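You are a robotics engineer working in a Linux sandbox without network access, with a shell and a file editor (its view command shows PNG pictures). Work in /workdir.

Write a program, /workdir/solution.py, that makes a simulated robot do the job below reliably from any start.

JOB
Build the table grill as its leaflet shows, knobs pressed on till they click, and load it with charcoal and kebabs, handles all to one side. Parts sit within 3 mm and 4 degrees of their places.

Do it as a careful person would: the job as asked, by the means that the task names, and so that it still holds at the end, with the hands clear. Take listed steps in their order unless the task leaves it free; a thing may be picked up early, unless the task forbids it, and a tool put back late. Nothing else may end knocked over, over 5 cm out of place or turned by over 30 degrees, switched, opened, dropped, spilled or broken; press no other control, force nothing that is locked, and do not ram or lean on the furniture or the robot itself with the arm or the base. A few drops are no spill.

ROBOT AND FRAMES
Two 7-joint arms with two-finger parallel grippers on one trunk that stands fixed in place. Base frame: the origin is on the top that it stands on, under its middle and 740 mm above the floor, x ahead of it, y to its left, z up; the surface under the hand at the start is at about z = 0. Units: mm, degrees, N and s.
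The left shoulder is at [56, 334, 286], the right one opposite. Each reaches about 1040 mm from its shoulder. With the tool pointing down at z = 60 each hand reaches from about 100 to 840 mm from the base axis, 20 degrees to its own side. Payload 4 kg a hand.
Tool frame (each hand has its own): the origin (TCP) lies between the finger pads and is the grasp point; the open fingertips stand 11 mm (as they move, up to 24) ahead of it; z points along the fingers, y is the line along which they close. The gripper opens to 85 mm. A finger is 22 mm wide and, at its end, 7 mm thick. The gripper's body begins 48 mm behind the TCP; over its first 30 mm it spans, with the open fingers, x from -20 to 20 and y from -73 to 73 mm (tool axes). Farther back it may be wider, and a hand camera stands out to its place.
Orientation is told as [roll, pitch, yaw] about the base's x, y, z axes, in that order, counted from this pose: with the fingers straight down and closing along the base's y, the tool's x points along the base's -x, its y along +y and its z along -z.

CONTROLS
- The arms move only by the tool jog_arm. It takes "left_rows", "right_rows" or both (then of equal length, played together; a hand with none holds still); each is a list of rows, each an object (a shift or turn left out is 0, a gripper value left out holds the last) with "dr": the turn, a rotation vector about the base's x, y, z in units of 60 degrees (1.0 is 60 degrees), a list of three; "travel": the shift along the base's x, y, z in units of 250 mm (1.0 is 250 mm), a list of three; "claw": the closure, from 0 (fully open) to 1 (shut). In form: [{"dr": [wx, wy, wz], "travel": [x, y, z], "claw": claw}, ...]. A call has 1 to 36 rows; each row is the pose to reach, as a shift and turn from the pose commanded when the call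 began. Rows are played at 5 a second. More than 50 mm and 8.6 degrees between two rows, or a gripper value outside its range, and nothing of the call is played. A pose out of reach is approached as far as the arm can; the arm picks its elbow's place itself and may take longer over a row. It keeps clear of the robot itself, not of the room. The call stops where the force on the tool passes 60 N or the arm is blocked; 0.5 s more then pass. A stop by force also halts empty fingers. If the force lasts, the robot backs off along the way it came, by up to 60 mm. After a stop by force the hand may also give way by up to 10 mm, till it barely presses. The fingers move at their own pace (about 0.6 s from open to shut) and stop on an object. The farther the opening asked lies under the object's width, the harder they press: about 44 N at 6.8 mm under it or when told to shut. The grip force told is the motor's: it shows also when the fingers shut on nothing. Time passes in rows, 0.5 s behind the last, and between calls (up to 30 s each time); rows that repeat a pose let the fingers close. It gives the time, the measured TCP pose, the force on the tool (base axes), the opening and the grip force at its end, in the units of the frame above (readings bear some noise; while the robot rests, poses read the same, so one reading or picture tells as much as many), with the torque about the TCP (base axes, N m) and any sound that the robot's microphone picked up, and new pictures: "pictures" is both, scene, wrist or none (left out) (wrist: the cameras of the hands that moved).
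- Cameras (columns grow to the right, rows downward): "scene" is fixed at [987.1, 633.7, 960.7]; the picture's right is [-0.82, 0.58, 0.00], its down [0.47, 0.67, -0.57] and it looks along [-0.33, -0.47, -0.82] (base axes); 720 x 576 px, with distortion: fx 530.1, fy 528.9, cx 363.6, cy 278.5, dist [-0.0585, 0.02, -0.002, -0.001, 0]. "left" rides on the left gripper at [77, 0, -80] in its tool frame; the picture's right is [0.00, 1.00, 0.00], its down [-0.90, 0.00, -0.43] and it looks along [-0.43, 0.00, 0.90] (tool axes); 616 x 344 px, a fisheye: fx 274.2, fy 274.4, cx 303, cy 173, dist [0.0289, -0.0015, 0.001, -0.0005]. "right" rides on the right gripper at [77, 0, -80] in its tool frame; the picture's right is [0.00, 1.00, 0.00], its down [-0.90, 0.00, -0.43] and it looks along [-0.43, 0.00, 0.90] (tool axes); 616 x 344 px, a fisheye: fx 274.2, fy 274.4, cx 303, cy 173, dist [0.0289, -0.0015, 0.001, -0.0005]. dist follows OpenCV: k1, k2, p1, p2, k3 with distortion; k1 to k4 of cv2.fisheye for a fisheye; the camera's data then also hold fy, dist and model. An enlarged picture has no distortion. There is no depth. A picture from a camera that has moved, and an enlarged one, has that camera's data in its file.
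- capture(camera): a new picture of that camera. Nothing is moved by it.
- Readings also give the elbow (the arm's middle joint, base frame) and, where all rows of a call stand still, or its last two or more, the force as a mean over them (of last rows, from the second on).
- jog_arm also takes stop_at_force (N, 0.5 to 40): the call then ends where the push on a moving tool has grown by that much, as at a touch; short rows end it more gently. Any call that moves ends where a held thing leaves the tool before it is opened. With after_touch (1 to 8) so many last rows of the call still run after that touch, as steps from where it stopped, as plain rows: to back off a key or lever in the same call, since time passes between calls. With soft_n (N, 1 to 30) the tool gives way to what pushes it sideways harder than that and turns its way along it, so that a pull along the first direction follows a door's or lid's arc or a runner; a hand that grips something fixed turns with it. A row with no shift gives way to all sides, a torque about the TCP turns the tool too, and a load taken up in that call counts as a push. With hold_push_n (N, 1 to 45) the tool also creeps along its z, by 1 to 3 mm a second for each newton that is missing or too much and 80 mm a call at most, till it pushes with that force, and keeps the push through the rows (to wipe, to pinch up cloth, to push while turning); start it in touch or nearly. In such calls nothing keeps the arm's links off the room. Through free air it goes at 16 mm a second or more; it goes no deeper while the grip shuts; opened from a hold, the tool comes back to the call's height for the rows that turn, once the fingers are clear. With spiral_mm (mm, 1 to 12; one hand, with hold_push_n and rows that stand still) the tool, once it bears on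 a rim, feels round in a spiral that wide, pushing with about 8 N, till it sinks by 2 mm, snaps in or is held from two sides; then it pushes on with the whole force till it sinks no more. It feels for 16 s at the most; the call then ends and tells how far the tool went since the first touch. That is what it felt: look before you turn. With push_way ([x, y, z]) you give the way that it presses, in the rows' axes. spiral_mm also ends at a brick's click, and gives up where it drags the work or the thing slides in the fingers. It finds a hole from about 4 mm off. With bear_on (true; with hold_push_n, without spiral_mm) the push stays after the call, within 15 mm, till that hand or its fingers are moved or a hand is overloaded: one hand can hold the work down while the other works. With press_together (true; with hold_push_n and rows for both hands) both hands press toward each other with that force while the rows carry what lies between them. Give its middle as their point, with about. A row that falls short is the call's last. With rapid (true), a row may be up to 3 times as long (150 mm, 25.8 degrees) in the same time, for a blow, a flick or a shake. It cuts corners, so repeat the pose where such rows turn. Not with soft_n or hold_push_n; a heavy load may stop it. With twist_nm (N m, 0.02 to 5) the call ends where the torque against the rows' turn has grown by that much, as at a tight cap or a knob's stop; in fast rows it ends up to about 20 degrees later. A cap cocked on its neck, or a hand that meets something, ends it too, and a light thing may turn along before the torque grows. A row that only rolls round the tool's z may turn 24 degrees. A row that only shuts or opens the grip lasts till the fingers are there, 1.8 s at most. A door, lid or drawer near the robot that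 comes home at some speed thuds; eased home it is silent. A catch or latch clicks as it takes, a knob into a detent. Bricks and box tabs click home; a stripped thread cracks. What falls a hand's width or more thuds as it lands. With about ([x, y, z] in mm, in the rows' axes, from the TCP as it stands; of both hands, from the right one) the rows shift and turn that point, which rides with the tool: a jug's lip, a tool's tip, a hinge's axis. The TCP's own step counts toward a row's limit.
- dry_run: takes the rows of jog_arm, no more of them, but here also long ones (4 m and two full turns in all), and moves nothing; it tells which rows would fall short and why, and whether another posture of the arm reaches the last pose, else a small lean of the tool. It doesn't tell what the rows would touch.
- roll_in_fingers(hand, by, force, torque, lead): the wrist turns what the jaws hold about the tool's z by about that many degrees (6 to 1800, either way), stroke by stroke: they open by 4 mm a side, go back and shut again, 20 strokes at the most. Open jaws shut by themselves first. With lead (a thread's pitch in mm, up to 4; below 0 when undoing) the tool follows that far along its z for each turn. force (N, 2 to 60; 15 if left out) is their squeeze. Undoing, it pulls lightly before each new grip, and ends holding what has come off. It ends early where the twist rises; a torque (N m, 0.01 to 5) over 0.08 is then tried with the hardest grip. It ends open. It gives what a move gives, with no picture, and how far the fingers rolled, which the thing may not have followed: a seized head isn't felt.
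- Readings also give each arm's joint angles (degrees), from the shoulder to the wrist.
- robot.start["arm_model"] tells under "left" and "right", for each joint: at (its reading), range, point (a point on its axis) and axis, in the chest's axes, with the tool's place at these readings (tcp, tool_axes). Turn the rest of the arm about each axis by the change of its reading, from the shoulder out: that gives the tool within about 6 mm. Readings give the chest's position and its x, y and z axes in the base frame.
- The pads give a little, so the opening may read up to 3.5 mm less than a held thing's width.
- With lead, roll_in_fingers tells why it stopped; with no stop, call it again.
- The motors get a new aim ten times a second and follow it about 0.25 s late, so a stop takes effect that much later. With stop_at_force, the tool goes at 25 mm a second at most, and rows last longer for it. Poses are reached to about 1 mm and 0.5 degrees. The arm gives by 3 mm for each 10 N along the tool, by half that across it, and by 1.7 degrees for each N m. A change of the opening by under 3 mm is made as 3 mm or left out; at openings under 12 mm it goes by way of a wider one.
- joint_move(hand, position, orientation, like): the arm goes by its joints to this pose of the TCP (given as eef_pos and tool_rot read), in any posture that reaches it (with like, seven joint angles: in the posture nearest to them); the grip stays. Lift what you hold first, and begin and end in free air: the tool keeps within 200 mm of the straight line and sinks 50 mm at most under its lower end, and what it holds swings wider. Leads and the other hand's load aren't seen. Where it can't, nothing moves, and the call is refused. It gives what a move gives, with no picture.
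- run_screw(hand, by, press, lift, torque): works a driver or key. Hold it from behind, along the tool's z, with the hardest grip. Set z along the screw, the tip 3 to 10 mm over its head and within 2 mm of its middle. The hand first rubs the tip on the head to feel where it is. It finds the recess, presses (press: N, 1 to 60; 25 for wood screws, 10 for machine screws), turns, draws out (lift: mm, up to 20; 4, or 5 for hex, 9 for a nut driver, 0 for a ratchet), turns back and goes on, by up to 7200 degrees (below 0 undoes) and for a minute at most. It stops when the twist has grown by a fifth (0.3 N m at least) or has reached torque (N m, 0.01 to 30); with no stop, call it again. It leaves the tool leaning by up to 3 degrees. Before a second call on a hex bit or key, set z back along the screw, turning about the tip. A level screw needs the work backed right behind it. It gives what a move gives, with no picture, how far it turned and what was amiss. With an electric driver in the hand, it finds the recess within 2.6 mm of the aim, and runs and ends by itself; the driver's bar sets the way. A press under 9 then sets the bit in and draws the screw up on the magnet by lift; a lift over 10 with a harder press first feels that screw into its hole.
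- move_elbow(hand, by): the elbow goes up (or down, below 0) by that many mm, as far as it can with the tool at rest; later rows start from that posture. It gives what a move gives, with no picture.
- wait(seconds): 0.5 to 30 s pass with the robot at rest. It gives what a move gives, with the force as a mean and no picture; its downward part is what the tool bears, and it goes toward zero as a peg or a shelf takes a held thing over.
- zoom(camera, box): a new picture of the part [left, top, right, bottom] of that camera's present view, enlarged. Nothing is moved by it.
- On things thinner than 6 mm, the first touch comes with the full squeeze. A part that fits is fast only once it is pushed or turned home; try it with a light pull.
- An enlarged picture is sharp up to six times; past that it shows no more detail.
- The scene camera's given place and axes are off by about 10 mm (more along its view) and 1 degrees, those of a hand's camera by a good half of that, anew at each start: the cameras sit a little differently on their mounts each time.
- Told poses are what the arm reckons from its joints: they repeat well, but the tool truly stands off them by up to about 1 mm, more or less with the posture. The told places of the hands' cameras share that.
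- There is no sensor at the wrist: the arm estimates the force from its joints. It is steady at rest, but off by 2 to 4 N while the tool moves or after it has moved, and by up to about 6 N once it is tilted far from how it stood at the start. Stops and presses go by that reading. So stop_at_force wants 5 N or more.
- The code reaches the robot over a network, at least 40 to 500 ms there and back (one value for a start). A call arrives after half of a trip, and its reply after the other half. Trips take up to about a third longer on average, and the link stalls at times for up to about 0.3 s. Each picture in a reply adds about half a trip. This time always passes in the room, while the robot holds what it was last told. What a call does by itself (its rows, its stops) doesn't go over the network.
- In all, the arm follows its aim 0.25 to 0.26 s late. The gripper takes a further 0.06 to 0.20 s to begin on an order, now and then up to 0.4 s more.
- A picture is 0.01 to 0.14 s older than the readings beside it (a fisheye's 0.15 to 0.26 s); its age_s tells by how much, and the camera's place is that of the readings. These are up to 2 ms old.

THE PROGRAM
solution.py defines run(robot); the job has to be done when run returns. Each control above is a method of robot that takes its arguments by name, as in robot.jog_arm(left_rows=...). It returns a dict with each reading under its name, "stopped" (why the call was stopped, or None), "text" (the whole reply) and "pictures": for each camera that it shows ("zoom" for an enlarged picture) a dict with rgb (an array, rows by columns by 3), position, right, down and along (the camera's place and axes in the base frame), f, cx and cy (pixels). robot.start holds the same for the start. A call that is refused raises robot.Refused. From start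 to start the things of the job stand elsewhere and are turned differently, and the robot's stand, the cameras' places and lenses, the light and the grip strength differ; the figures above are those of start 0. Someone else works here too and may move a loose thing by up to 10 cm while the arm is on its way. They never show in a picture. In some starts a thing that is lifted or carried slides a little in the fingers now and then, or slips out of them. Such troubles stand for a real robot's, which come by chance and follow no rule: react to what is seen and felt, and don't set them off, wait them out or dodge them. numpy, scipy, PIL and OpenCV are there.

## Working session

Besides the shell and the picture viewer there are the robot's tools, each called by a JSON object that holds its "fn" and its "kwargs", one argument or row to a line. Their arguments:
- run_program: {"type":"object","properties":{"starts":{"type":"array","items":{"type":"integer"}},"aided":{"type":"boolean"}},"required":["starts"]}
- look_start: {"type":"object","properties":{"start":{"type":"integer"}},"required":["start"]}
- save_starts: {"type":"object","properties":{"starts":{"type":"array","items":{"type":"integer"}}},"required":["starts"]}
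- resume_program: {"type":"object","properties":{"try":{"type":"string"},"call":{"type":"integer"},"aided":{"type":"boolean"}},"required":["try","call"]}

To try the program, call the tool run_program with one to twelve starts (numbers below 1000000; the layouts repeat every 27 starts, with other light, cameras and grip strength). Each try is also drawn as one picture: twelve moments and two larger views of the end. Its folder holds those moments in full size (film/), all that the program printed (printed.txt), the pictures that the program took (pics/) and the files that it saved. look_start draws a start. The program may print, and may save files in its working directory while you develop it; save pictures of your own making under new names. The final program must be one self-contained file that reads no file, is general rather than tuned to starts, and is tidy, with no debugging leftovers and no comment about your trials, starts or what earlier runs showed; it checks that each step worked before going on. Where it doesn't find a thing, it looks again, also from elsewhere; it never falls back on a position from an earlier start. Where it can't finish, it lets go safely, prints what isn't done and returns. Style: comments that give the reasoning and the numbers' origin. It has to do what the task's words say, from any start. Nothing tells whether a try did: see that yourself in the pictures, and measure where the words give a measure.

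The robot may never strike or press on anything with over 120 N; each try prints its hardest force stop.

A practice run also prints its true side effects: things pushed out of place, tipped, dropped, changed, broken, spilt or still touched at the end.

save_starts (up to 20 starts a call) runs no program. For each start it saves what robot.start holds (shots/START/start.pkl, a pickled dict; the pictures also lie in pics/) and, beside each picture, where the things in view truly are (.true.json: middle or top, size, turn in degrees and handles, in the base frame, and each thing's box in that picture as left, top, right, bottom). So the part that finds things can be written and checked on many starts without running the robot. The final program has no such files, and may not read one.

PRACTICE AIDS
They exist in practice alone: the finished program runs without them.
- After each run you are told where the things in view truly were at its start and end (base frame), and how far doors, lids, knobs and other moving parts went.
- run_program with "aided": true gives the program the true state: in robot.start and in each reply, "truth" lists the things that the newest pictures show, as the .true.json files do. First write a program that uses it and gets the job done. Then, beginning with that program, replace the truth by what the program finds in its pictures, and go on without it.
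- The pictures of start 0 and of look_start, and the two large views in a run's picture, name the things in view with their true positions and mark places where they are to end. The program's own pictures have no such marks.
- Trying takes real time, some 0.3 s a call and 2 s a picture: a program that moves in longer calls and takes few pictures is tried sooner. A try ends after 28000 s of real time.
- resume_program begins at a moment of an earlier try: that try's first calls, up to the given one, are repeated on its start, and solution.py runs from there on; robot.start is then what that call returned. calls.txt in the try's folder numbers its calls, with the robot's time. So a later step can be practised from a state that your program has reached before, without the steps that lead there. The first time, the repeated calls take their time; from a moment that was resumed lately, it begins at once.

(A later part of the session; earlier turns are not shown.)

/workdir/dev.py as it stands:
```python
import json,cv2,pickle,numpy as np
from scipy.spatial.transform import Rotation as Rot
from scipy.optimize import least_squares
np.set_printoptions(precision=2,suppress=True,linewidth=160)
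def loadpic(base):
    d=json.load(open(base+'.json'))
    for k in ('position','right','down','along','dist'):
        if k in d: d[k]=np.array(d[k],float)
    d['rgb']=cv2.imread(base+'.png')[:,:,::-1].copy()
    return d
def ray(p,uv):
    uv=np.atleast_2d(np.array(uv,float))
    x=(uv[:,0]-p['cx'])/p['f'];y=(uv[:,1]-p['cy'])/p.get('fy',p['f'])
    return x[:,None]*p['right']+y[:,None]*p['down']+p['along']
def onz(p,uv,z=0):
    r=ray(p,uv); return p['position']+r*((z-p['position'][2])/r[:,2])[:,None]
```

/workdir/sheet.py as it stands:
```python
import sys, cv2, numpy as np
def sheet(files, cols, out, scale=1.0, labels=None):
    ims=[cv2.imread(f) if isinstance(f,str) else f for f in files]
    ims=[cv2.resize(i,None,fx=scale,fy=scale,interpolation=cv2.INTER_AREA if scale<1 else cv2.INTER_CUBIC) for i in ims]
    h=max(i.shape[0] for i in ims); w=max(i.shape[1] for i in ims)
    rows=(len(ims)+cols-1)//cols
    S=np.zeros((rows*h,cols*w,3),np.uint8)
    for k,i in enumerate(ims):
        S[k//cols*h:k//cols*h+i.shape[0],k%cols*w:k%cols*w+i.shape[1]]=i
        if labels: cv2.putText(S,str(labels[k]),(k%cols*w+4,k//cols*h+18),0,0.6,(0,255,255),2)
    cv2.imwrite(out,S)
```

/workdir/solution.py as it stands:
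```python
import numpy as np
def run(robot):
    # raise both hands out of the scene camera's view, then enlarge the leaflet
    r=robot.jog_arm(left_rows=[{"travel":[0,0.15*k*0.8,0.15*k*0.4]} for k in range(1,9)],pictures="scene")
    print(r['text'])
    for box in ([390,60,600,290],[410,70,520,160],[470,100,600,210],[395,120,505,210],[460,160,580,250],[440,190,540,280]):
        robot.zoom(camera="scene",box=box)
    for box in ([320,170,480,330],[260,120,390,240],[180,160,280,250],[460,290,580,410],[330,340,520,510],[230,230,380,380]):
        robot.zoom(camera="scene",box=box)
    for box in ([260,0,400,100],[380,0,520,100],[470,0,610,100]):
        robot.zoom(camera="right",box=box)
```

```bash
cd /workdir; cat > explib.py <<'E'
import numpy as np, pickle, time, os
from scipy.spatial.transform import Rotation as Rot
R0=np.diag([-1.,1,-1])
def Rtool(yaw=0,pitch=0,roll=0):
    # yaw about z after tilting
    return Rot.from_euler('xyz',[roll,pitch,yaw],degrees=True).as_matrix()@R0
class X:
    def __init__(s,robot):
        s.r=robot; s.last=robot.start; s.log=[]; s.claw={'left':0,'right':0}
    def pose(s,h):
        return np.array(s.last[h+'_eef_pos']),Rot.from_euler('xyz',s.last[h+'_tool_rot'],degrees=True).as_matrix()@R0
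    def go(s,h,p=None,R=None,claw=None,step=45,astep=8,hold=1,**kw):
        p0,Ra=s.pose(h)
        p=p0 if p is None else np.array(p,float); R=Ra if R is None else R
        w=Rot.from_matrix(R@Ra.T).as_rotvec(degrees=True); d=p-p0
        n=int(max(1,np.ceil(np.linalg.norm(d)/step),np.ceil(np.linalg.norm(w)/astep)))
        rows=[{'travel':list(d*k/n/250),'dr':list(w*k/n/60)} for k in list(range(1,n+1))+[n]*hold]
        if claw is not None:
            for r in rows: r['claw']=claw
        t=time.time()
        s.last=s.r.jog_arm(**{h+'_rows':rows},**kw)
        pp,RR=s.pose(h)
        print('go',h,p.round(1),'err',(pp-p).round(1),Rot.from_matrix(RR@R.T).as_rotvec(degrees=True).round(2),'q',s.last[h+'_joint angles'],'F',s.last[h+'_force'],'gap',s.last[h+'_finger_gap'],s.last['stopped'],'t',s.last['t'],'real %.1f'%(time.time()-t))
        return s.last
    def keep(s,tag,h,r):
        for k,p in r['pictures'].items():
            s.log.append(dict(tag=tag,cam=h,kind=k,pic=p,read={a:b for a,b in s.last.items() if a!='pictures'},rr={a:b for a,b in r.items() if a!='pictures'}))
    def cap(s,h,tag=''):
        t=time.time();r=s.r.capture(camera=h); s.keep(tag,h,r); s.pic=r['pictures'][h]; print('cap',tag,'real %.1f'%(time.time()-t)); return s.pic
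    def zoomat(s,h,P,rad,tag=''):
        p=s.pic
        d=np.array(P,float)-p['position']; c=np.array([d@p['right'],d@p['down'],d@p['along']])
        if h=='scene':
            u=p['cx']+p['f']*c[0]/c[2];v=p['cy']+p['f']*c[1]/c[2]
        else:
            r=np.hypot(c[0],c[1]);th=np.arctan2(r,c[2]);td=th*(1+.0289*th**2)
            u=p['cx']+p['f']*td*c[0]/r;v=p['cy']+p['f']*td*c[1]/r
        w=p['f']*np.arctan(rad/np.linalg.norm(d))
        H,W=p['rgb'].shape[:2]
        box=[max(0,u-w),max(0,v-w),min(W,u+w),min(H,v+w)]
        t=time.time()
        try: r=s.r.zoom(camera=h,box=[float(b) for b in box])
        except s.r.Refused as e:
            print('zoom refused',tag,box,e);return
        print('zoom',tag,np.round(box),r['pictures']['zoom']['f'],'real %.1f'%(time.time()-t))
        s.keep(tag,h,r)
    def save(s,n='log.pkl'):
        pickle.dump(s.log,open(n,'wb')); print(os.getcwd())
E
cat explib.py > solution.py; cat >> solution.py <<'E'
def run(robot):
    x=X(robot)
    print(robot.start.keys())
    C=np.array([524.,100,0]);a=np.radians(94);U=np.array([np.cos(a),np.sin(a),0]);V=np.array([-np.sin(a),np.cos(a),0])
    posts=[C+i*120*U+j*62*V+[0,0,100] for i in (-1,1) for j in (-1,1)]
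    x.go('right',[400,-300,400])
    def view(h,target,yaw,dist,tag,pitch=0):
        R=Rtool(yaw,pitch)
        al=R@np.array([-.43,0,.903]); 
        # aim a little above the picture's middle, clear of the fingers
        al=R@np.array([-.30,0,.954])
        cam=np.array(target)-al*dist
        x.go(h,cam-R@np.array([77,0,-80]),R,hold=2); x.cap(h,tag)
    for yaw in (0,90,180,270):
        view('left',C+[0,0,40],yaw,330,f'frame{yaw}')
        x.zoomat('left',C+[0,0,40],170,f'frame{yaw}z')
        for k,P in enumerate(posts): x.zoomat('left',P-[0,0,20],55,f'frame{yaw}p{k}')
    view('left',[300,80,100],180,330,'leaflet',pitch=-25)
    x.zoomat('left',[320,180,45],70,'above');x.zoomat('left',[320,-20,45],70,'done')
    x.zoomat('left',[283,130,110],65,'s7');x.zoomat('left',[283,230,110],65,'s8');x.zoomat('left',[240,130,185],65,'s3');x.zoomat('left',[283,30,110],65,'s6')
    view('left',C+[0,0,40],90,360,'x')
    for k,P in enumerate(posts):
        if k in (2,3):
            view('left',P,[0,0,60,120][k],190,f'post{k}',pitch=10)
            x.zoomat('left',P,30,f'post{k}z')
    x.go('left',[480,300,300],Rtool(0))
    for yaw in (0,90):
        view('left',[460,417,10],yaw,260,f'grate{yaw}')
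        x.zoomat('left',[460,417,10],130,f'grate{yaw}z')
        x.zoomat('left',[438,315,10],60,f'grate{yaw}e')
    view('left',[700,420,10],0,280,'keb'); x.zoomat('left',[700,420,10],150,'kebz');x.zoomat('left',[780,390,10],55,'kebh');x.zoomat('left',[620,400,10],55,'kebt')
    view('left',[662,40,10],0,260,'briq'); x.zoomat('left',[662,40,10],50,'briqz');x.zoomat('left',[700,110,10],50,'knob')
    x.go('left',[480,400,350],Rtool(0))
    for g in (0,.3,.6,.8,1.):
        x.go('left',claw=g,hold=3);p=x.cap('left',f'claw{g}')
        x.zoomat('left',x.pose('left')[0],70,f'claw{g}z')
    for yaw in (0,-80):
        view('right',[560,-175,50],yaw,300,f'rack{yaw}')
        x.zoomat('right',[560,-175,50],140,f'rack{yaw}z')
    view('right',[761,-270,10],0,280,'pan');x.zoomat('right',[761,-270,10],130,'panz')
    x.save()
E
```

```text
(no output)
```

{"fn": "run_program", "kwargs": {
  "starts": [0],
  "aided": true
}}

```text
start 0: the program ran to its end; ended at 72 s after 88 calls; force stops 0; side effects: none; picture: runs/005_start0/film.png
truly, at the start (base frame, mm): black grill frame middle [524.0, 100.0, 60.0], turned 94.0 degrees; steel ash pan middle [761.0, -270.0, 10.0], turned 88.0 degrees; iron coal grate middle [460.0, 417.0, 13.0], turned 78.0 degrees; long grill wall middle [547.0, -181.0, 55.0], turned 106.0 degrees; short grill wall middle [628.0, -158.0, 55.0], turned 106.0 degrees; long grill wall middle [507.0, -192.0, 55.0], turned 106.0 degrees; short grill wall middle [588.0, -170.0, 55.0], turned 106.0 degrees; charcoal briquette middle [805.0, -66.0, 14.0], turned -49.0 degrees; charcoal briquette middle [724.0, -65.0, 14.0], turned -52.0 degrees; charcoal briquette middle [781.0, 94.0, 14.0], turned -36.0 degrees; charcoal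 briquette middle [662.0, 40.0, 14.0], turned -80.0 degrees; charcoal briquette middle [800.0, 182.0, 14.0], turned -27.0 degrees; seekh kebab middle [699.0, 337.0, 16.0], turned 86.0 degrees; seekh kebab middle [702.0, 393.0, 16.0], turned 86.0 degrees; seekh kebab middle [706.0, 449.0, 16.0], turned 86.0 degrees; seekh kebab middle [710.0, 505.0, 16.0], turned 86.0 degrees
truly, at the end (base frame, mm): black grill frame middle [524.0, 100.0, 60.0], turned 94.0 degrees; steel ash pan middle [761.0, -270.0, 10.0], turned 88.0 degrees; iron coal grate middle [460.0, 417.0, 13.0], turned 78.0 degrees; long grill wall middle [547.0, -181.0, 55.0], turned 106.0 degrees; short grill wall middle [628.0, -158.0, 55.0], turned 106.0 degrees; long grill wall middle [507.0, -192.0, 55.0], turned 106.0 degrees; short grill wall middle [588.0, -170.0, 55.0], turned 106.0 degrees; charcoal briquette middle [805.0, -66.0, 14.0], turned -49.0 degrees; charcoal briquette middle [724.0, -65.0, 14.0], turned -52.0 degrees; charcoal briquette middle [781.0, 94.0, 14.0], turned -36.0 degrees; charcoal briquette middle [662.0, 40.0, 14.0], turned -80.0 degrees; charcoal briquette middle [800.0, 182.0, 14.0], turned -27.0 degrees; seekh kebab middle [699.0, 337.0, 16.0], turned 86.0 degrees; seekh kebab middle [702.0, 393.0, 16.0], turned 86.0 degrees; seekh kebab middle [706.0, 449.0, 16.0], turned 86.0 degrees; seekh kebab middle [710.0, 505.0, 16.0], turned 86.0 degrees
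, 168.6] F [-0.3, 0.6, 1.2] gap 85.0 None t 45.5 real 2.4
cap keb real 0.8
zoom kebz [168.   0. 438. 270.] 500.3 real 0.9
zoom kebh [229. 155. 324. 250.] 1708.1 real 0.8
zoom kebt [226.   0. 337. 111.] 1210.0 real 0.7
go left [661.  40. 178.] err [-0.2  0.1 -0. ] [-0.2  0.1 -0.1] q [13.4, 63.8, -51.1, 36.3, 44.1, 91.3, 139.2] F [-0.8, -0.5, 0.4] gap 85.0 None t 49.0 real 1.9
cap briq real 1.0
zoom briqz [252.  84. 356. 188.] 1554.1 real 0.7
zoom knob [325. 124. 421. 220.] 1621.6 real 0.7
go left [480. 400. 350.] err [ 0.1 -0.1  0.3] [-0.2  0.  -0.1] q [-52.1, 31.5, -73.9, 78.5, 30.0, 91.6, 161.8] F [-0.7, 0.0, -1.0] gap 85.0 None t 52.2 real 2.3
go left [480.1 399.9 350.3] err [ 0.3 -0.3 -0.3] [ 0.1  0.1 -0. ] q [-51.9, 31.5, -73.9, 78.5, 30.0, 91.6, 161.7] F [-0.7, 0.1, -0.9] gap 85.0 None t 53.6 real 1.2
cap claw0 real 0.7
zoom claw0z [150. 108. 458. 344.] 427.8 real 0.9
go left [480.4 399.6 350. ] err [0. 0. 0.] [0. 0. 0.] q [-51.9, 31.5, -73.9, 78.5, 30.0, 91.6, 161.7] F [-0.8, 0.1, -0.9] gap 59.3 None t 55.8 real 1.5
cap claw0.3 real 1.0
zoom claw0.3z [150. 108. 458. 344.] 427.8 real 0.8
go left [480.4 399.6 350. ] err [0. 0. 0.] [0. 0. 0.] q [-51.9, 31.5, -73.9, 78.5, 30.0, 91.6, 161.7] F [-0.8, 0.2, -0.9] gap 34.3 None t 57.9 real 1.5
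cap claw0.6 real 0.8
zoom claw0.6z [150. 108. 458. 344.] 428.0 real 0.8
go left [480.4 399.6 350. ] err [0. 0. 0.] [0. 0. 0.] q [-51.9, 31.5, -73.9, 78.5, 30.0, 91.6, 161.7] F [-0.8, 0.2, -0.8] gap 17.2 None t 59.8 real 1.3
cap claw0.8 real 0.9
zoom claw0.8z [150. 108. 458. 344.] 427.7 real 1.0
go left [480.4 399.6 350. ] err [0. 0. 0.] [0. 0. 0.] q [-51.9, 31.5, -73.9, 78.5, 30.0, 91.6, 161.7] F [-0.9, 0.0, -1.0] gap 0.0 None t 62.0 real 1.6
cap claw1.0 real 1.0
zoom claw1.0z [150. 108. 458. 344.] 427.7 real 0.9
go right [ 547.  -175.   256.2] err [ 0.2 -0.2  0. ] [0. 0. 0.] q [13.1, 30.1, -7.3, 75.8, 3.8, 74.3, 159.5] F [0.4, 1.5, -2.0] gap 85.0 None t 64.5 real 2.2
cap rack0 real 0.8
zoom rack0z [183.  14. 423. 253.] 587.6 real 1.1
go right [ 557.7 -162.2  256.2] err [ 0.5  0.2 -0.1] [-0.05  0.3   0.2 ] q [24.6, 31.9, 10.8, 72.7, -5.9, 76.2, 86.2] F [0.9, -1.2, -0.8] gap 85.0 None t 68.1 real 2.9
cap rack-80 real 1.0
zoom rack-80z [183.  14. 423. 254.] 589.1 real 0.9
go right [ 754.  -270.   197.1] err [-0.2 -0.3  0.2] [ 0.2 -0.  -0.3] q [4.2, 67.1, -5.4, 12.7, 4.9, 100.3, 174.3] F [1.6, -1.7, 0.9] gap 85.0 None t 71.5 real 2.9
cap pan real 0.7
zoom panz [184.  15. 422. 253.] 592.4 real 0.8
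/workdir/runs/005_start0
```

```bash
ls /workdir/runs/*/
```

```text
/workdir/runs/003_start0/:
calls.txt
film
film.png
pics
printed.txt
solution.py

/workdir/runs/004_start23/:
pics

/workdir/runs/005_start0/:
calls.txt
film
film.png
log.pkl
pics
printed.txt
solution.py
```

```bash
cd /workdir; grep -v '^cap\|^zoom' runs/005_start0/printed.txt | head -20; python3 -c "
from dev import *
from sheet import *
L=pickle.load(open('runs/005_start0/log.pkl','rb'))
print([(i,l['tag']) for i,l in enumerate(L)])
def S(tags,cols,out,sc=1):
    ls=[l for t in tags for l in L if l['tag']==t]
    sheet([l['pic']['rgb'][:,:,::-1] for l in ls],cols,out,sc,[l['tag'] for l in ls])
S(['above','done','s7','s8','s3','s6'],3,'view/s1.png')
S(['frame0z','frame90z','frame180z','frame270z','post2z','post3z'],3,'view/s2.png')
S(['frame0p0','frame0p1','frame0p2','frame0p3','frame90p0','frame90p1'],3,'view/s3.png')
print(L[1]['rr'].keys()); print(L[1]['rr']['text'])
"
```

```text
dict_keys(['stopped', 'text', 't', 'left_eef_pos', 'left_tool_rot', 'left_force', 'left_ft_torque', 'left_finger_gap', 'left_grasp_force', 'left_joint angles', 'left_elbow', 'right_eef_pos', 'right_tool_rot', 'right_force', 'right_ft_torque', 'right_finger_gap', 'right_grasp_force', 'right_joint angles', 'right_elbow', 'chest position', 'chest axes', 'truth', 'pictures', 'arm_model'])
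go right [ 400. -300.  400.] err [-0.5 -0.4  0. ] [0. 0. 0.] q [-0.1, 3.8, -5.3, 85.5, 0.3, 90.7, 174.9] F [1.9, 1.3, -1.3] gap 85.0 None t 1.9 real 1.6
go left [502.  100.  274.8] err [ 0.1  0.3 -0.2] [-0.1  0.   0. ] q [-4.0, 39.5, -60.5, 75.3, 33.8, 83.7, 126.2] F [-0.9, 0.7, 0.9] gap 85.0 None t 3.9 real 1.6
go left [524.   78.  274.8] err [ 0.  -0.1  0.1] [0.2 0.2 0.2] q [9.0, 36.6, -37.8, 68.2, 21.6, 82.3, 45.7] F [0.0, 1.3, -1.3] gap 85.0 None t 8.3 real 2.8
go left [546.  100.  274.8] err [-0.3  0.3  0.2] [-0.2 -0.2 -0.2] q [16.8, 33.7, -15.5, 67.2, 8.6, 80.0, -31.1] F [-0.5, -0.7, -0.2] gap 85.0 None t 12.7 real 2.5
go left [524.  122.  274.8] err [ 0.4  0.  -0.2] [0.3 0.3 0. ] q [26.3, 29.0, 3.9, 73.8, -1.8, 77.7, -112.6] F [-1.1, 1.3, 0.4] gap 85.0 None t 17.2 real 2.6
go left [419.2  80.  303.5] err [-0.2  0.  -0.3] [ 0.09  0.4  -0.04] q [17.1, 36.6, -19.7, 63.2, -2.7, 103.0, -35.4] F [0.0, 0.9, 1.2] gap 85.0 None t 21.6 real 2.9
go left [524.   69.  303.4] err [0.1 0.  0.5] [-0.1  0.1 -0. ] q [9.8, 36.7, -39.8, 63.1, 22.3, 87.3, 45.4] F [-0.7, 1.0, 0.3] gap 85.0 None t 26.2 real 2.7
go left [596.1 256.3 196.2] err [-0.1 -0.3 -0.4] [0.14 0.04 0.08] q [-20.0, 48.5, -49.1, 69.3, 25.4, 77.8, 95.7] F [-1.2, 1.3, 0.6] gap 85.0 None t 28.6 real 1.8
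go left [435.1 247.7 196.2] err [-0.3  0.6  0.2] [ 0.1  -0.17 -0.17] q [-27.1, 18.7, -41.5, 113.0, 6.9, 46.0, 43.6] F [-1.1, 0.0, 0.8] gap 85.0 None t 31.5 real 2.1
go left [480. 300. 300.] err [ 0.4 -0.8  1. ] [0.1 0.3 0.1] q [-39.0, 32.2, -71.5, 86.7, 30.6, 83.4, 146.5] F [-0.7, -0.7, -0.6] gap 85.0 None t 35.9 real 3.1
go left [459. 417. 178.] err [-0.5  0.3 -1. ] [ 0.  -0.1  0.1] q [-55.2, 40.0, -68.6, 103.8, 41.1, 65.7, 152.6] F [-0.6, 0.4, 1.4] gap 85.0 None t 37.7 real 1.6
go left [460. 416. 178.] err [ 0.3 -0.6  0.5] [-0.   0.2  0.1] q [-42.7, 28.9, -43.8, 103.5, 23.5, 57.3, 79.3] F [-1.5, 0.3, 0.4] gap 85.0 None t 41.6 real 2.5
go left [693.  420.  197.1] err [ 0.3  0.6 -0.3] [0.1 0.  0. ] q [-24.4, 60.1, -55.5, 45.1, 45.6, 90.3, 168.6] F [-0.3, 0.6, 1.2] gap 85.0 None t 45.5 real 2.4
go left [661.  40. 178.] err [-0.2  0.1 -0. ] [-0.2  0.1 -0.1] q [13.4, 63.8, -51.1, 36.3, 44.1, 91.3, 139.2] F [-0.8, -0.5, 0.4] gap 85.0 None t 49.0 real 1.9
go left [480. 400. 350.] err [ 0.1 -0.1  0.3] [-0.2  0.  -0.1] q [-52.1, 31.5, -73.9, 78.5, 30.0, 91.6, 161.8] F [-0.7, 0.0, -1.0] gap 85.0 None t 52.2 real 2.3
go left [480.1 399.9 350.3] err [ 0.3 -0.3 -0.3] [ 0.1  0.1 -0. ] q [-51.9, 31.5, -73.9, 78.5, 30.0, 91.6, 161.7] F [-0.7, 0.1, -0.9] gap 85.0 None t 53.6 real 1.2
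go left [480.4 399.6 350. ] err [0. 0. 0.] [0. 0. 0.] q [-51.9, 31.5, -73.9, 78.5, 30.0, 91.6, 161.7] F [-0.8, 0.1, -0.9] gap 59.3 None t 55.8 real 1.5
go left [480.4 399.6 350. ] err [0. 0. 0.] [0. 0. 0.] q [-51.9, 31.5, -73.9, 78.5, 30.0, 91.6, 161.7] F [-0.8, 0.2, -0.9] gap 34.3 None t 57.9 real 1.5
go left [480.4 399.6 350. ] err [0. 0. 0.] [0. 0. 0.] q [-51.9, 31.5, -73.9, 78.5, 30.0, 91.6, 161.7] F [-0.8, 0.2, -0.8] gap 17.2 None t 59.8 real 1.3
[(0, 'frame0'), (1, 'frame0z'), (2, 'frame0p0'), (3, 'frame0p1'), (4, 'frame0p2'), (5, 'frame0p3'), (6, 'frame90'), (7, 'frame90z'), (8, 'frame90p0'), (9, 'frame90p1'), (10, 'frame90p2'), (11, 'frame90p3'), (12, 'frame180'), (13, 'frame180z'), (14, 'frame180p0'), (15, 'frame180p1'), (16, 'frame180p2'), (17, 'frame180p3'), (18, 'frame270'), (19, 'frame270z'), (20, 'frame270p0'), (21, 'frame270p1'), (22, 'frame270p2'), (23, 'frame270p3'), (24, 'leaflet'), (25, 'above'), (26, 'done'), (27, 's7'), (28, 's8'), (29, 's3'), (30, 's6'), (31, 'x'), (32, 'post2'), (33, 'post2z'), (34, 'post3'), (35, 'post3z'), (36, 'grate0'), (37, 'grate0z'), (38, 'grate0e'), (39, 'grate90'), (40, 'grate90z'), (41, 'grate90e'), (42, 'keb'), (43, 'kebz'), (44, 'kebh'), (45, 'kebt'), (46, 'briq'), (47, 'briqz'), (48, 'knob'), (49, 'claw0'), (50, 'claw0z'), (51, 'claw0.3'), (52, 'claw0.3z'), (53, 'claw0.6'), (54, 'claw0.6z'), (55, 'claw0.8'), (56, 'claw0.8z'), (57, 'claw1.0'), (58, 'claw1.0z'), (59, 'rack0'), (60, 'rack0z'), (61, 'rack-80'), (62, 'rack-80z'), (63, 'pan'), (64, 'panz')]
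dict_keys(['stopped', 'text', '1.92 times; it has an f, cx and cy of its own', 'truth'])
1.92 times; it has an f, cx and cy of its own
```

View /workdir/view/s1.png

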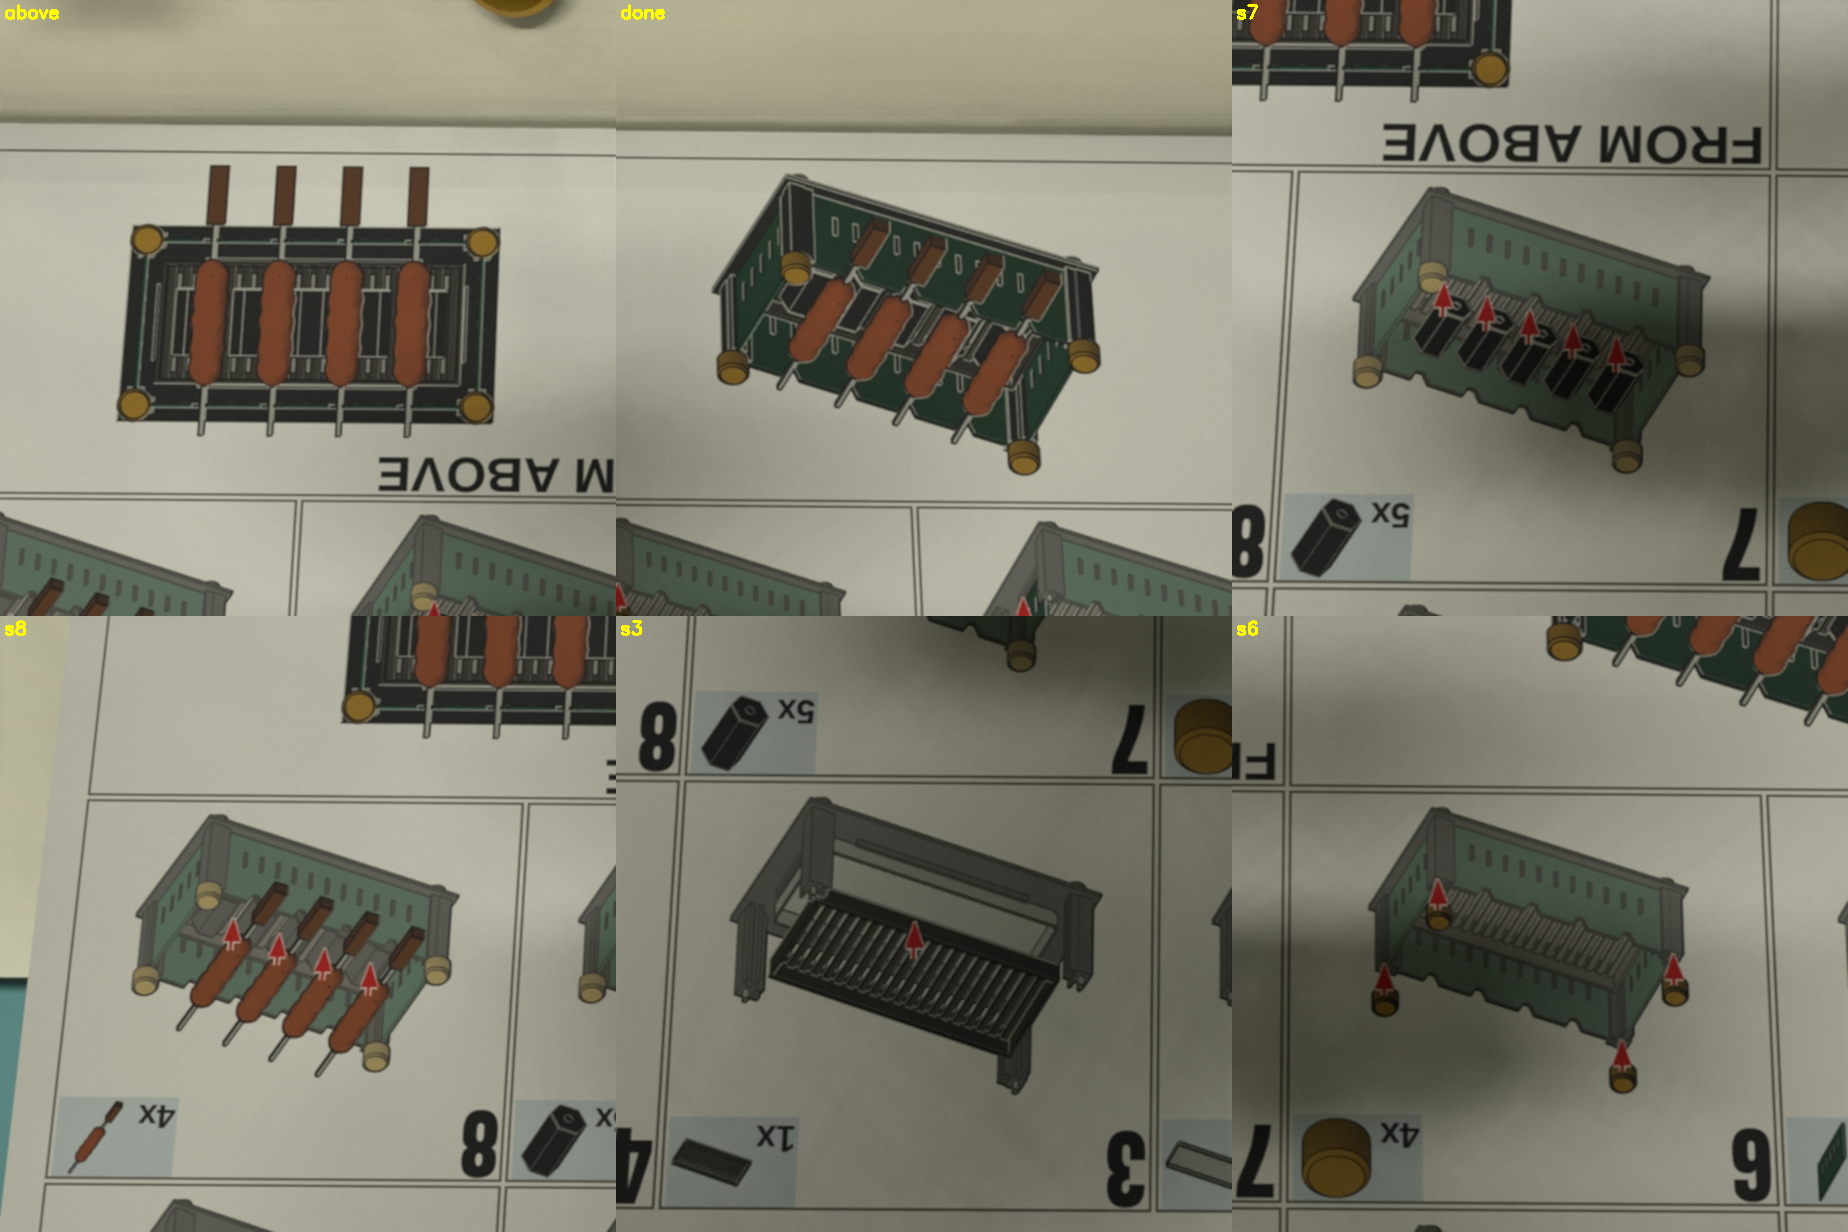

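View /workdir/view/s2.png

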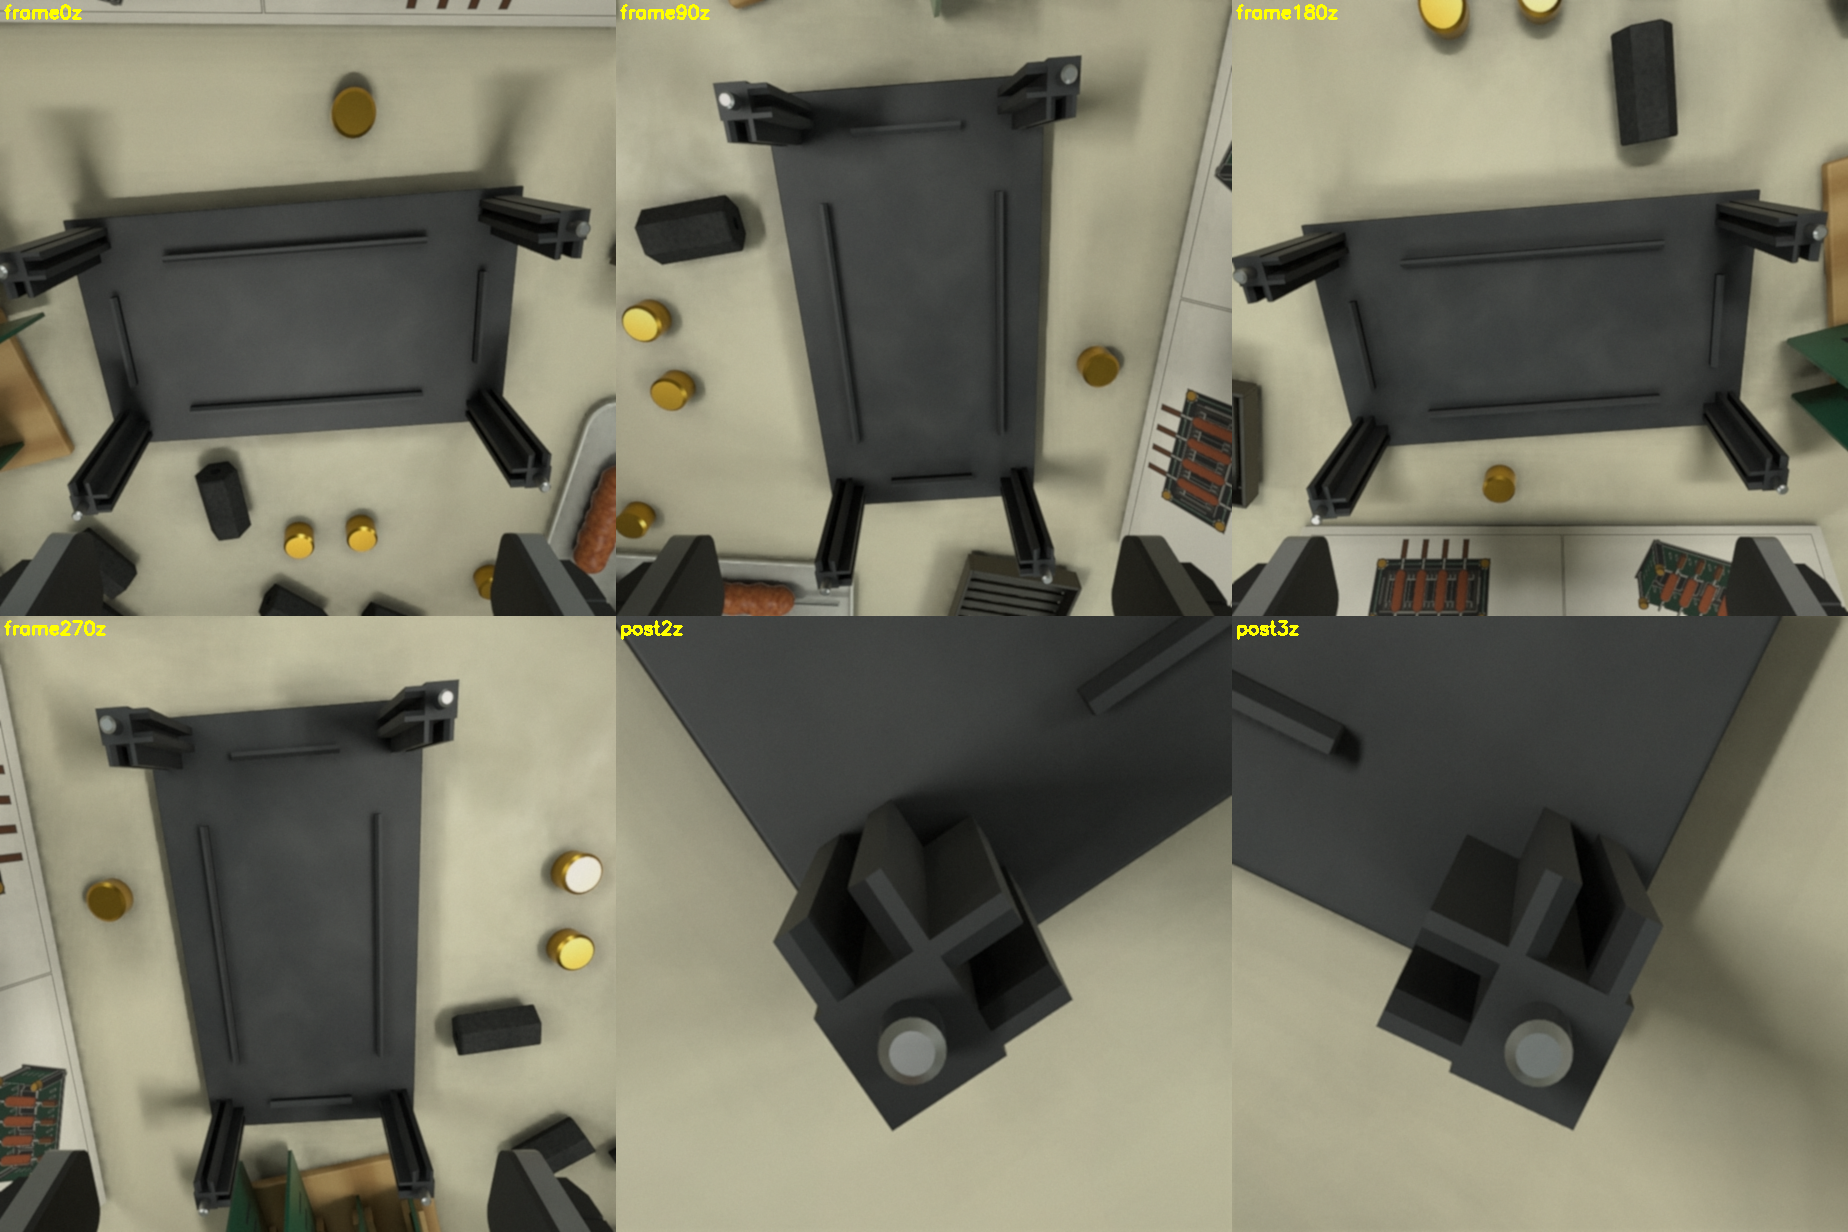

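```bash
cd /workdir; cat >> dev.py <<'E'
from sheet import sheet
def S(L,tags,cols,out,sc=1,gam=1):
    ls=[l for t in tags for l in L if l['tag']==t]
    sheet([(255*(l['pic']['rgb'][:,:,::-1]/255.)**gam).astype(np.uint8) for l in ls],cols,out,sc,[l['tag'] for l in ls])
E
python3 -c "
from dev import *
L=pickle.load(open('runs/005_start0/log.pkl','rb'))
S(L,['grate0z','grate0e','grate90e','kebz','kebh','kebt','briqz','knob','panz'],3,'view/s1.png',1,.75)
S(L,['rack0z','rack-80z','claw0z','claw0.3z','claw0.8z','claw1.0z'],3,'view/s2.png',1,.75)
S(L,['frame0p0','frame0p1','frame0p2','frame90p0','frame90p1','frame90p2'],3,'view/s3.png',1,.6)
"
```

```text
(no output)
```

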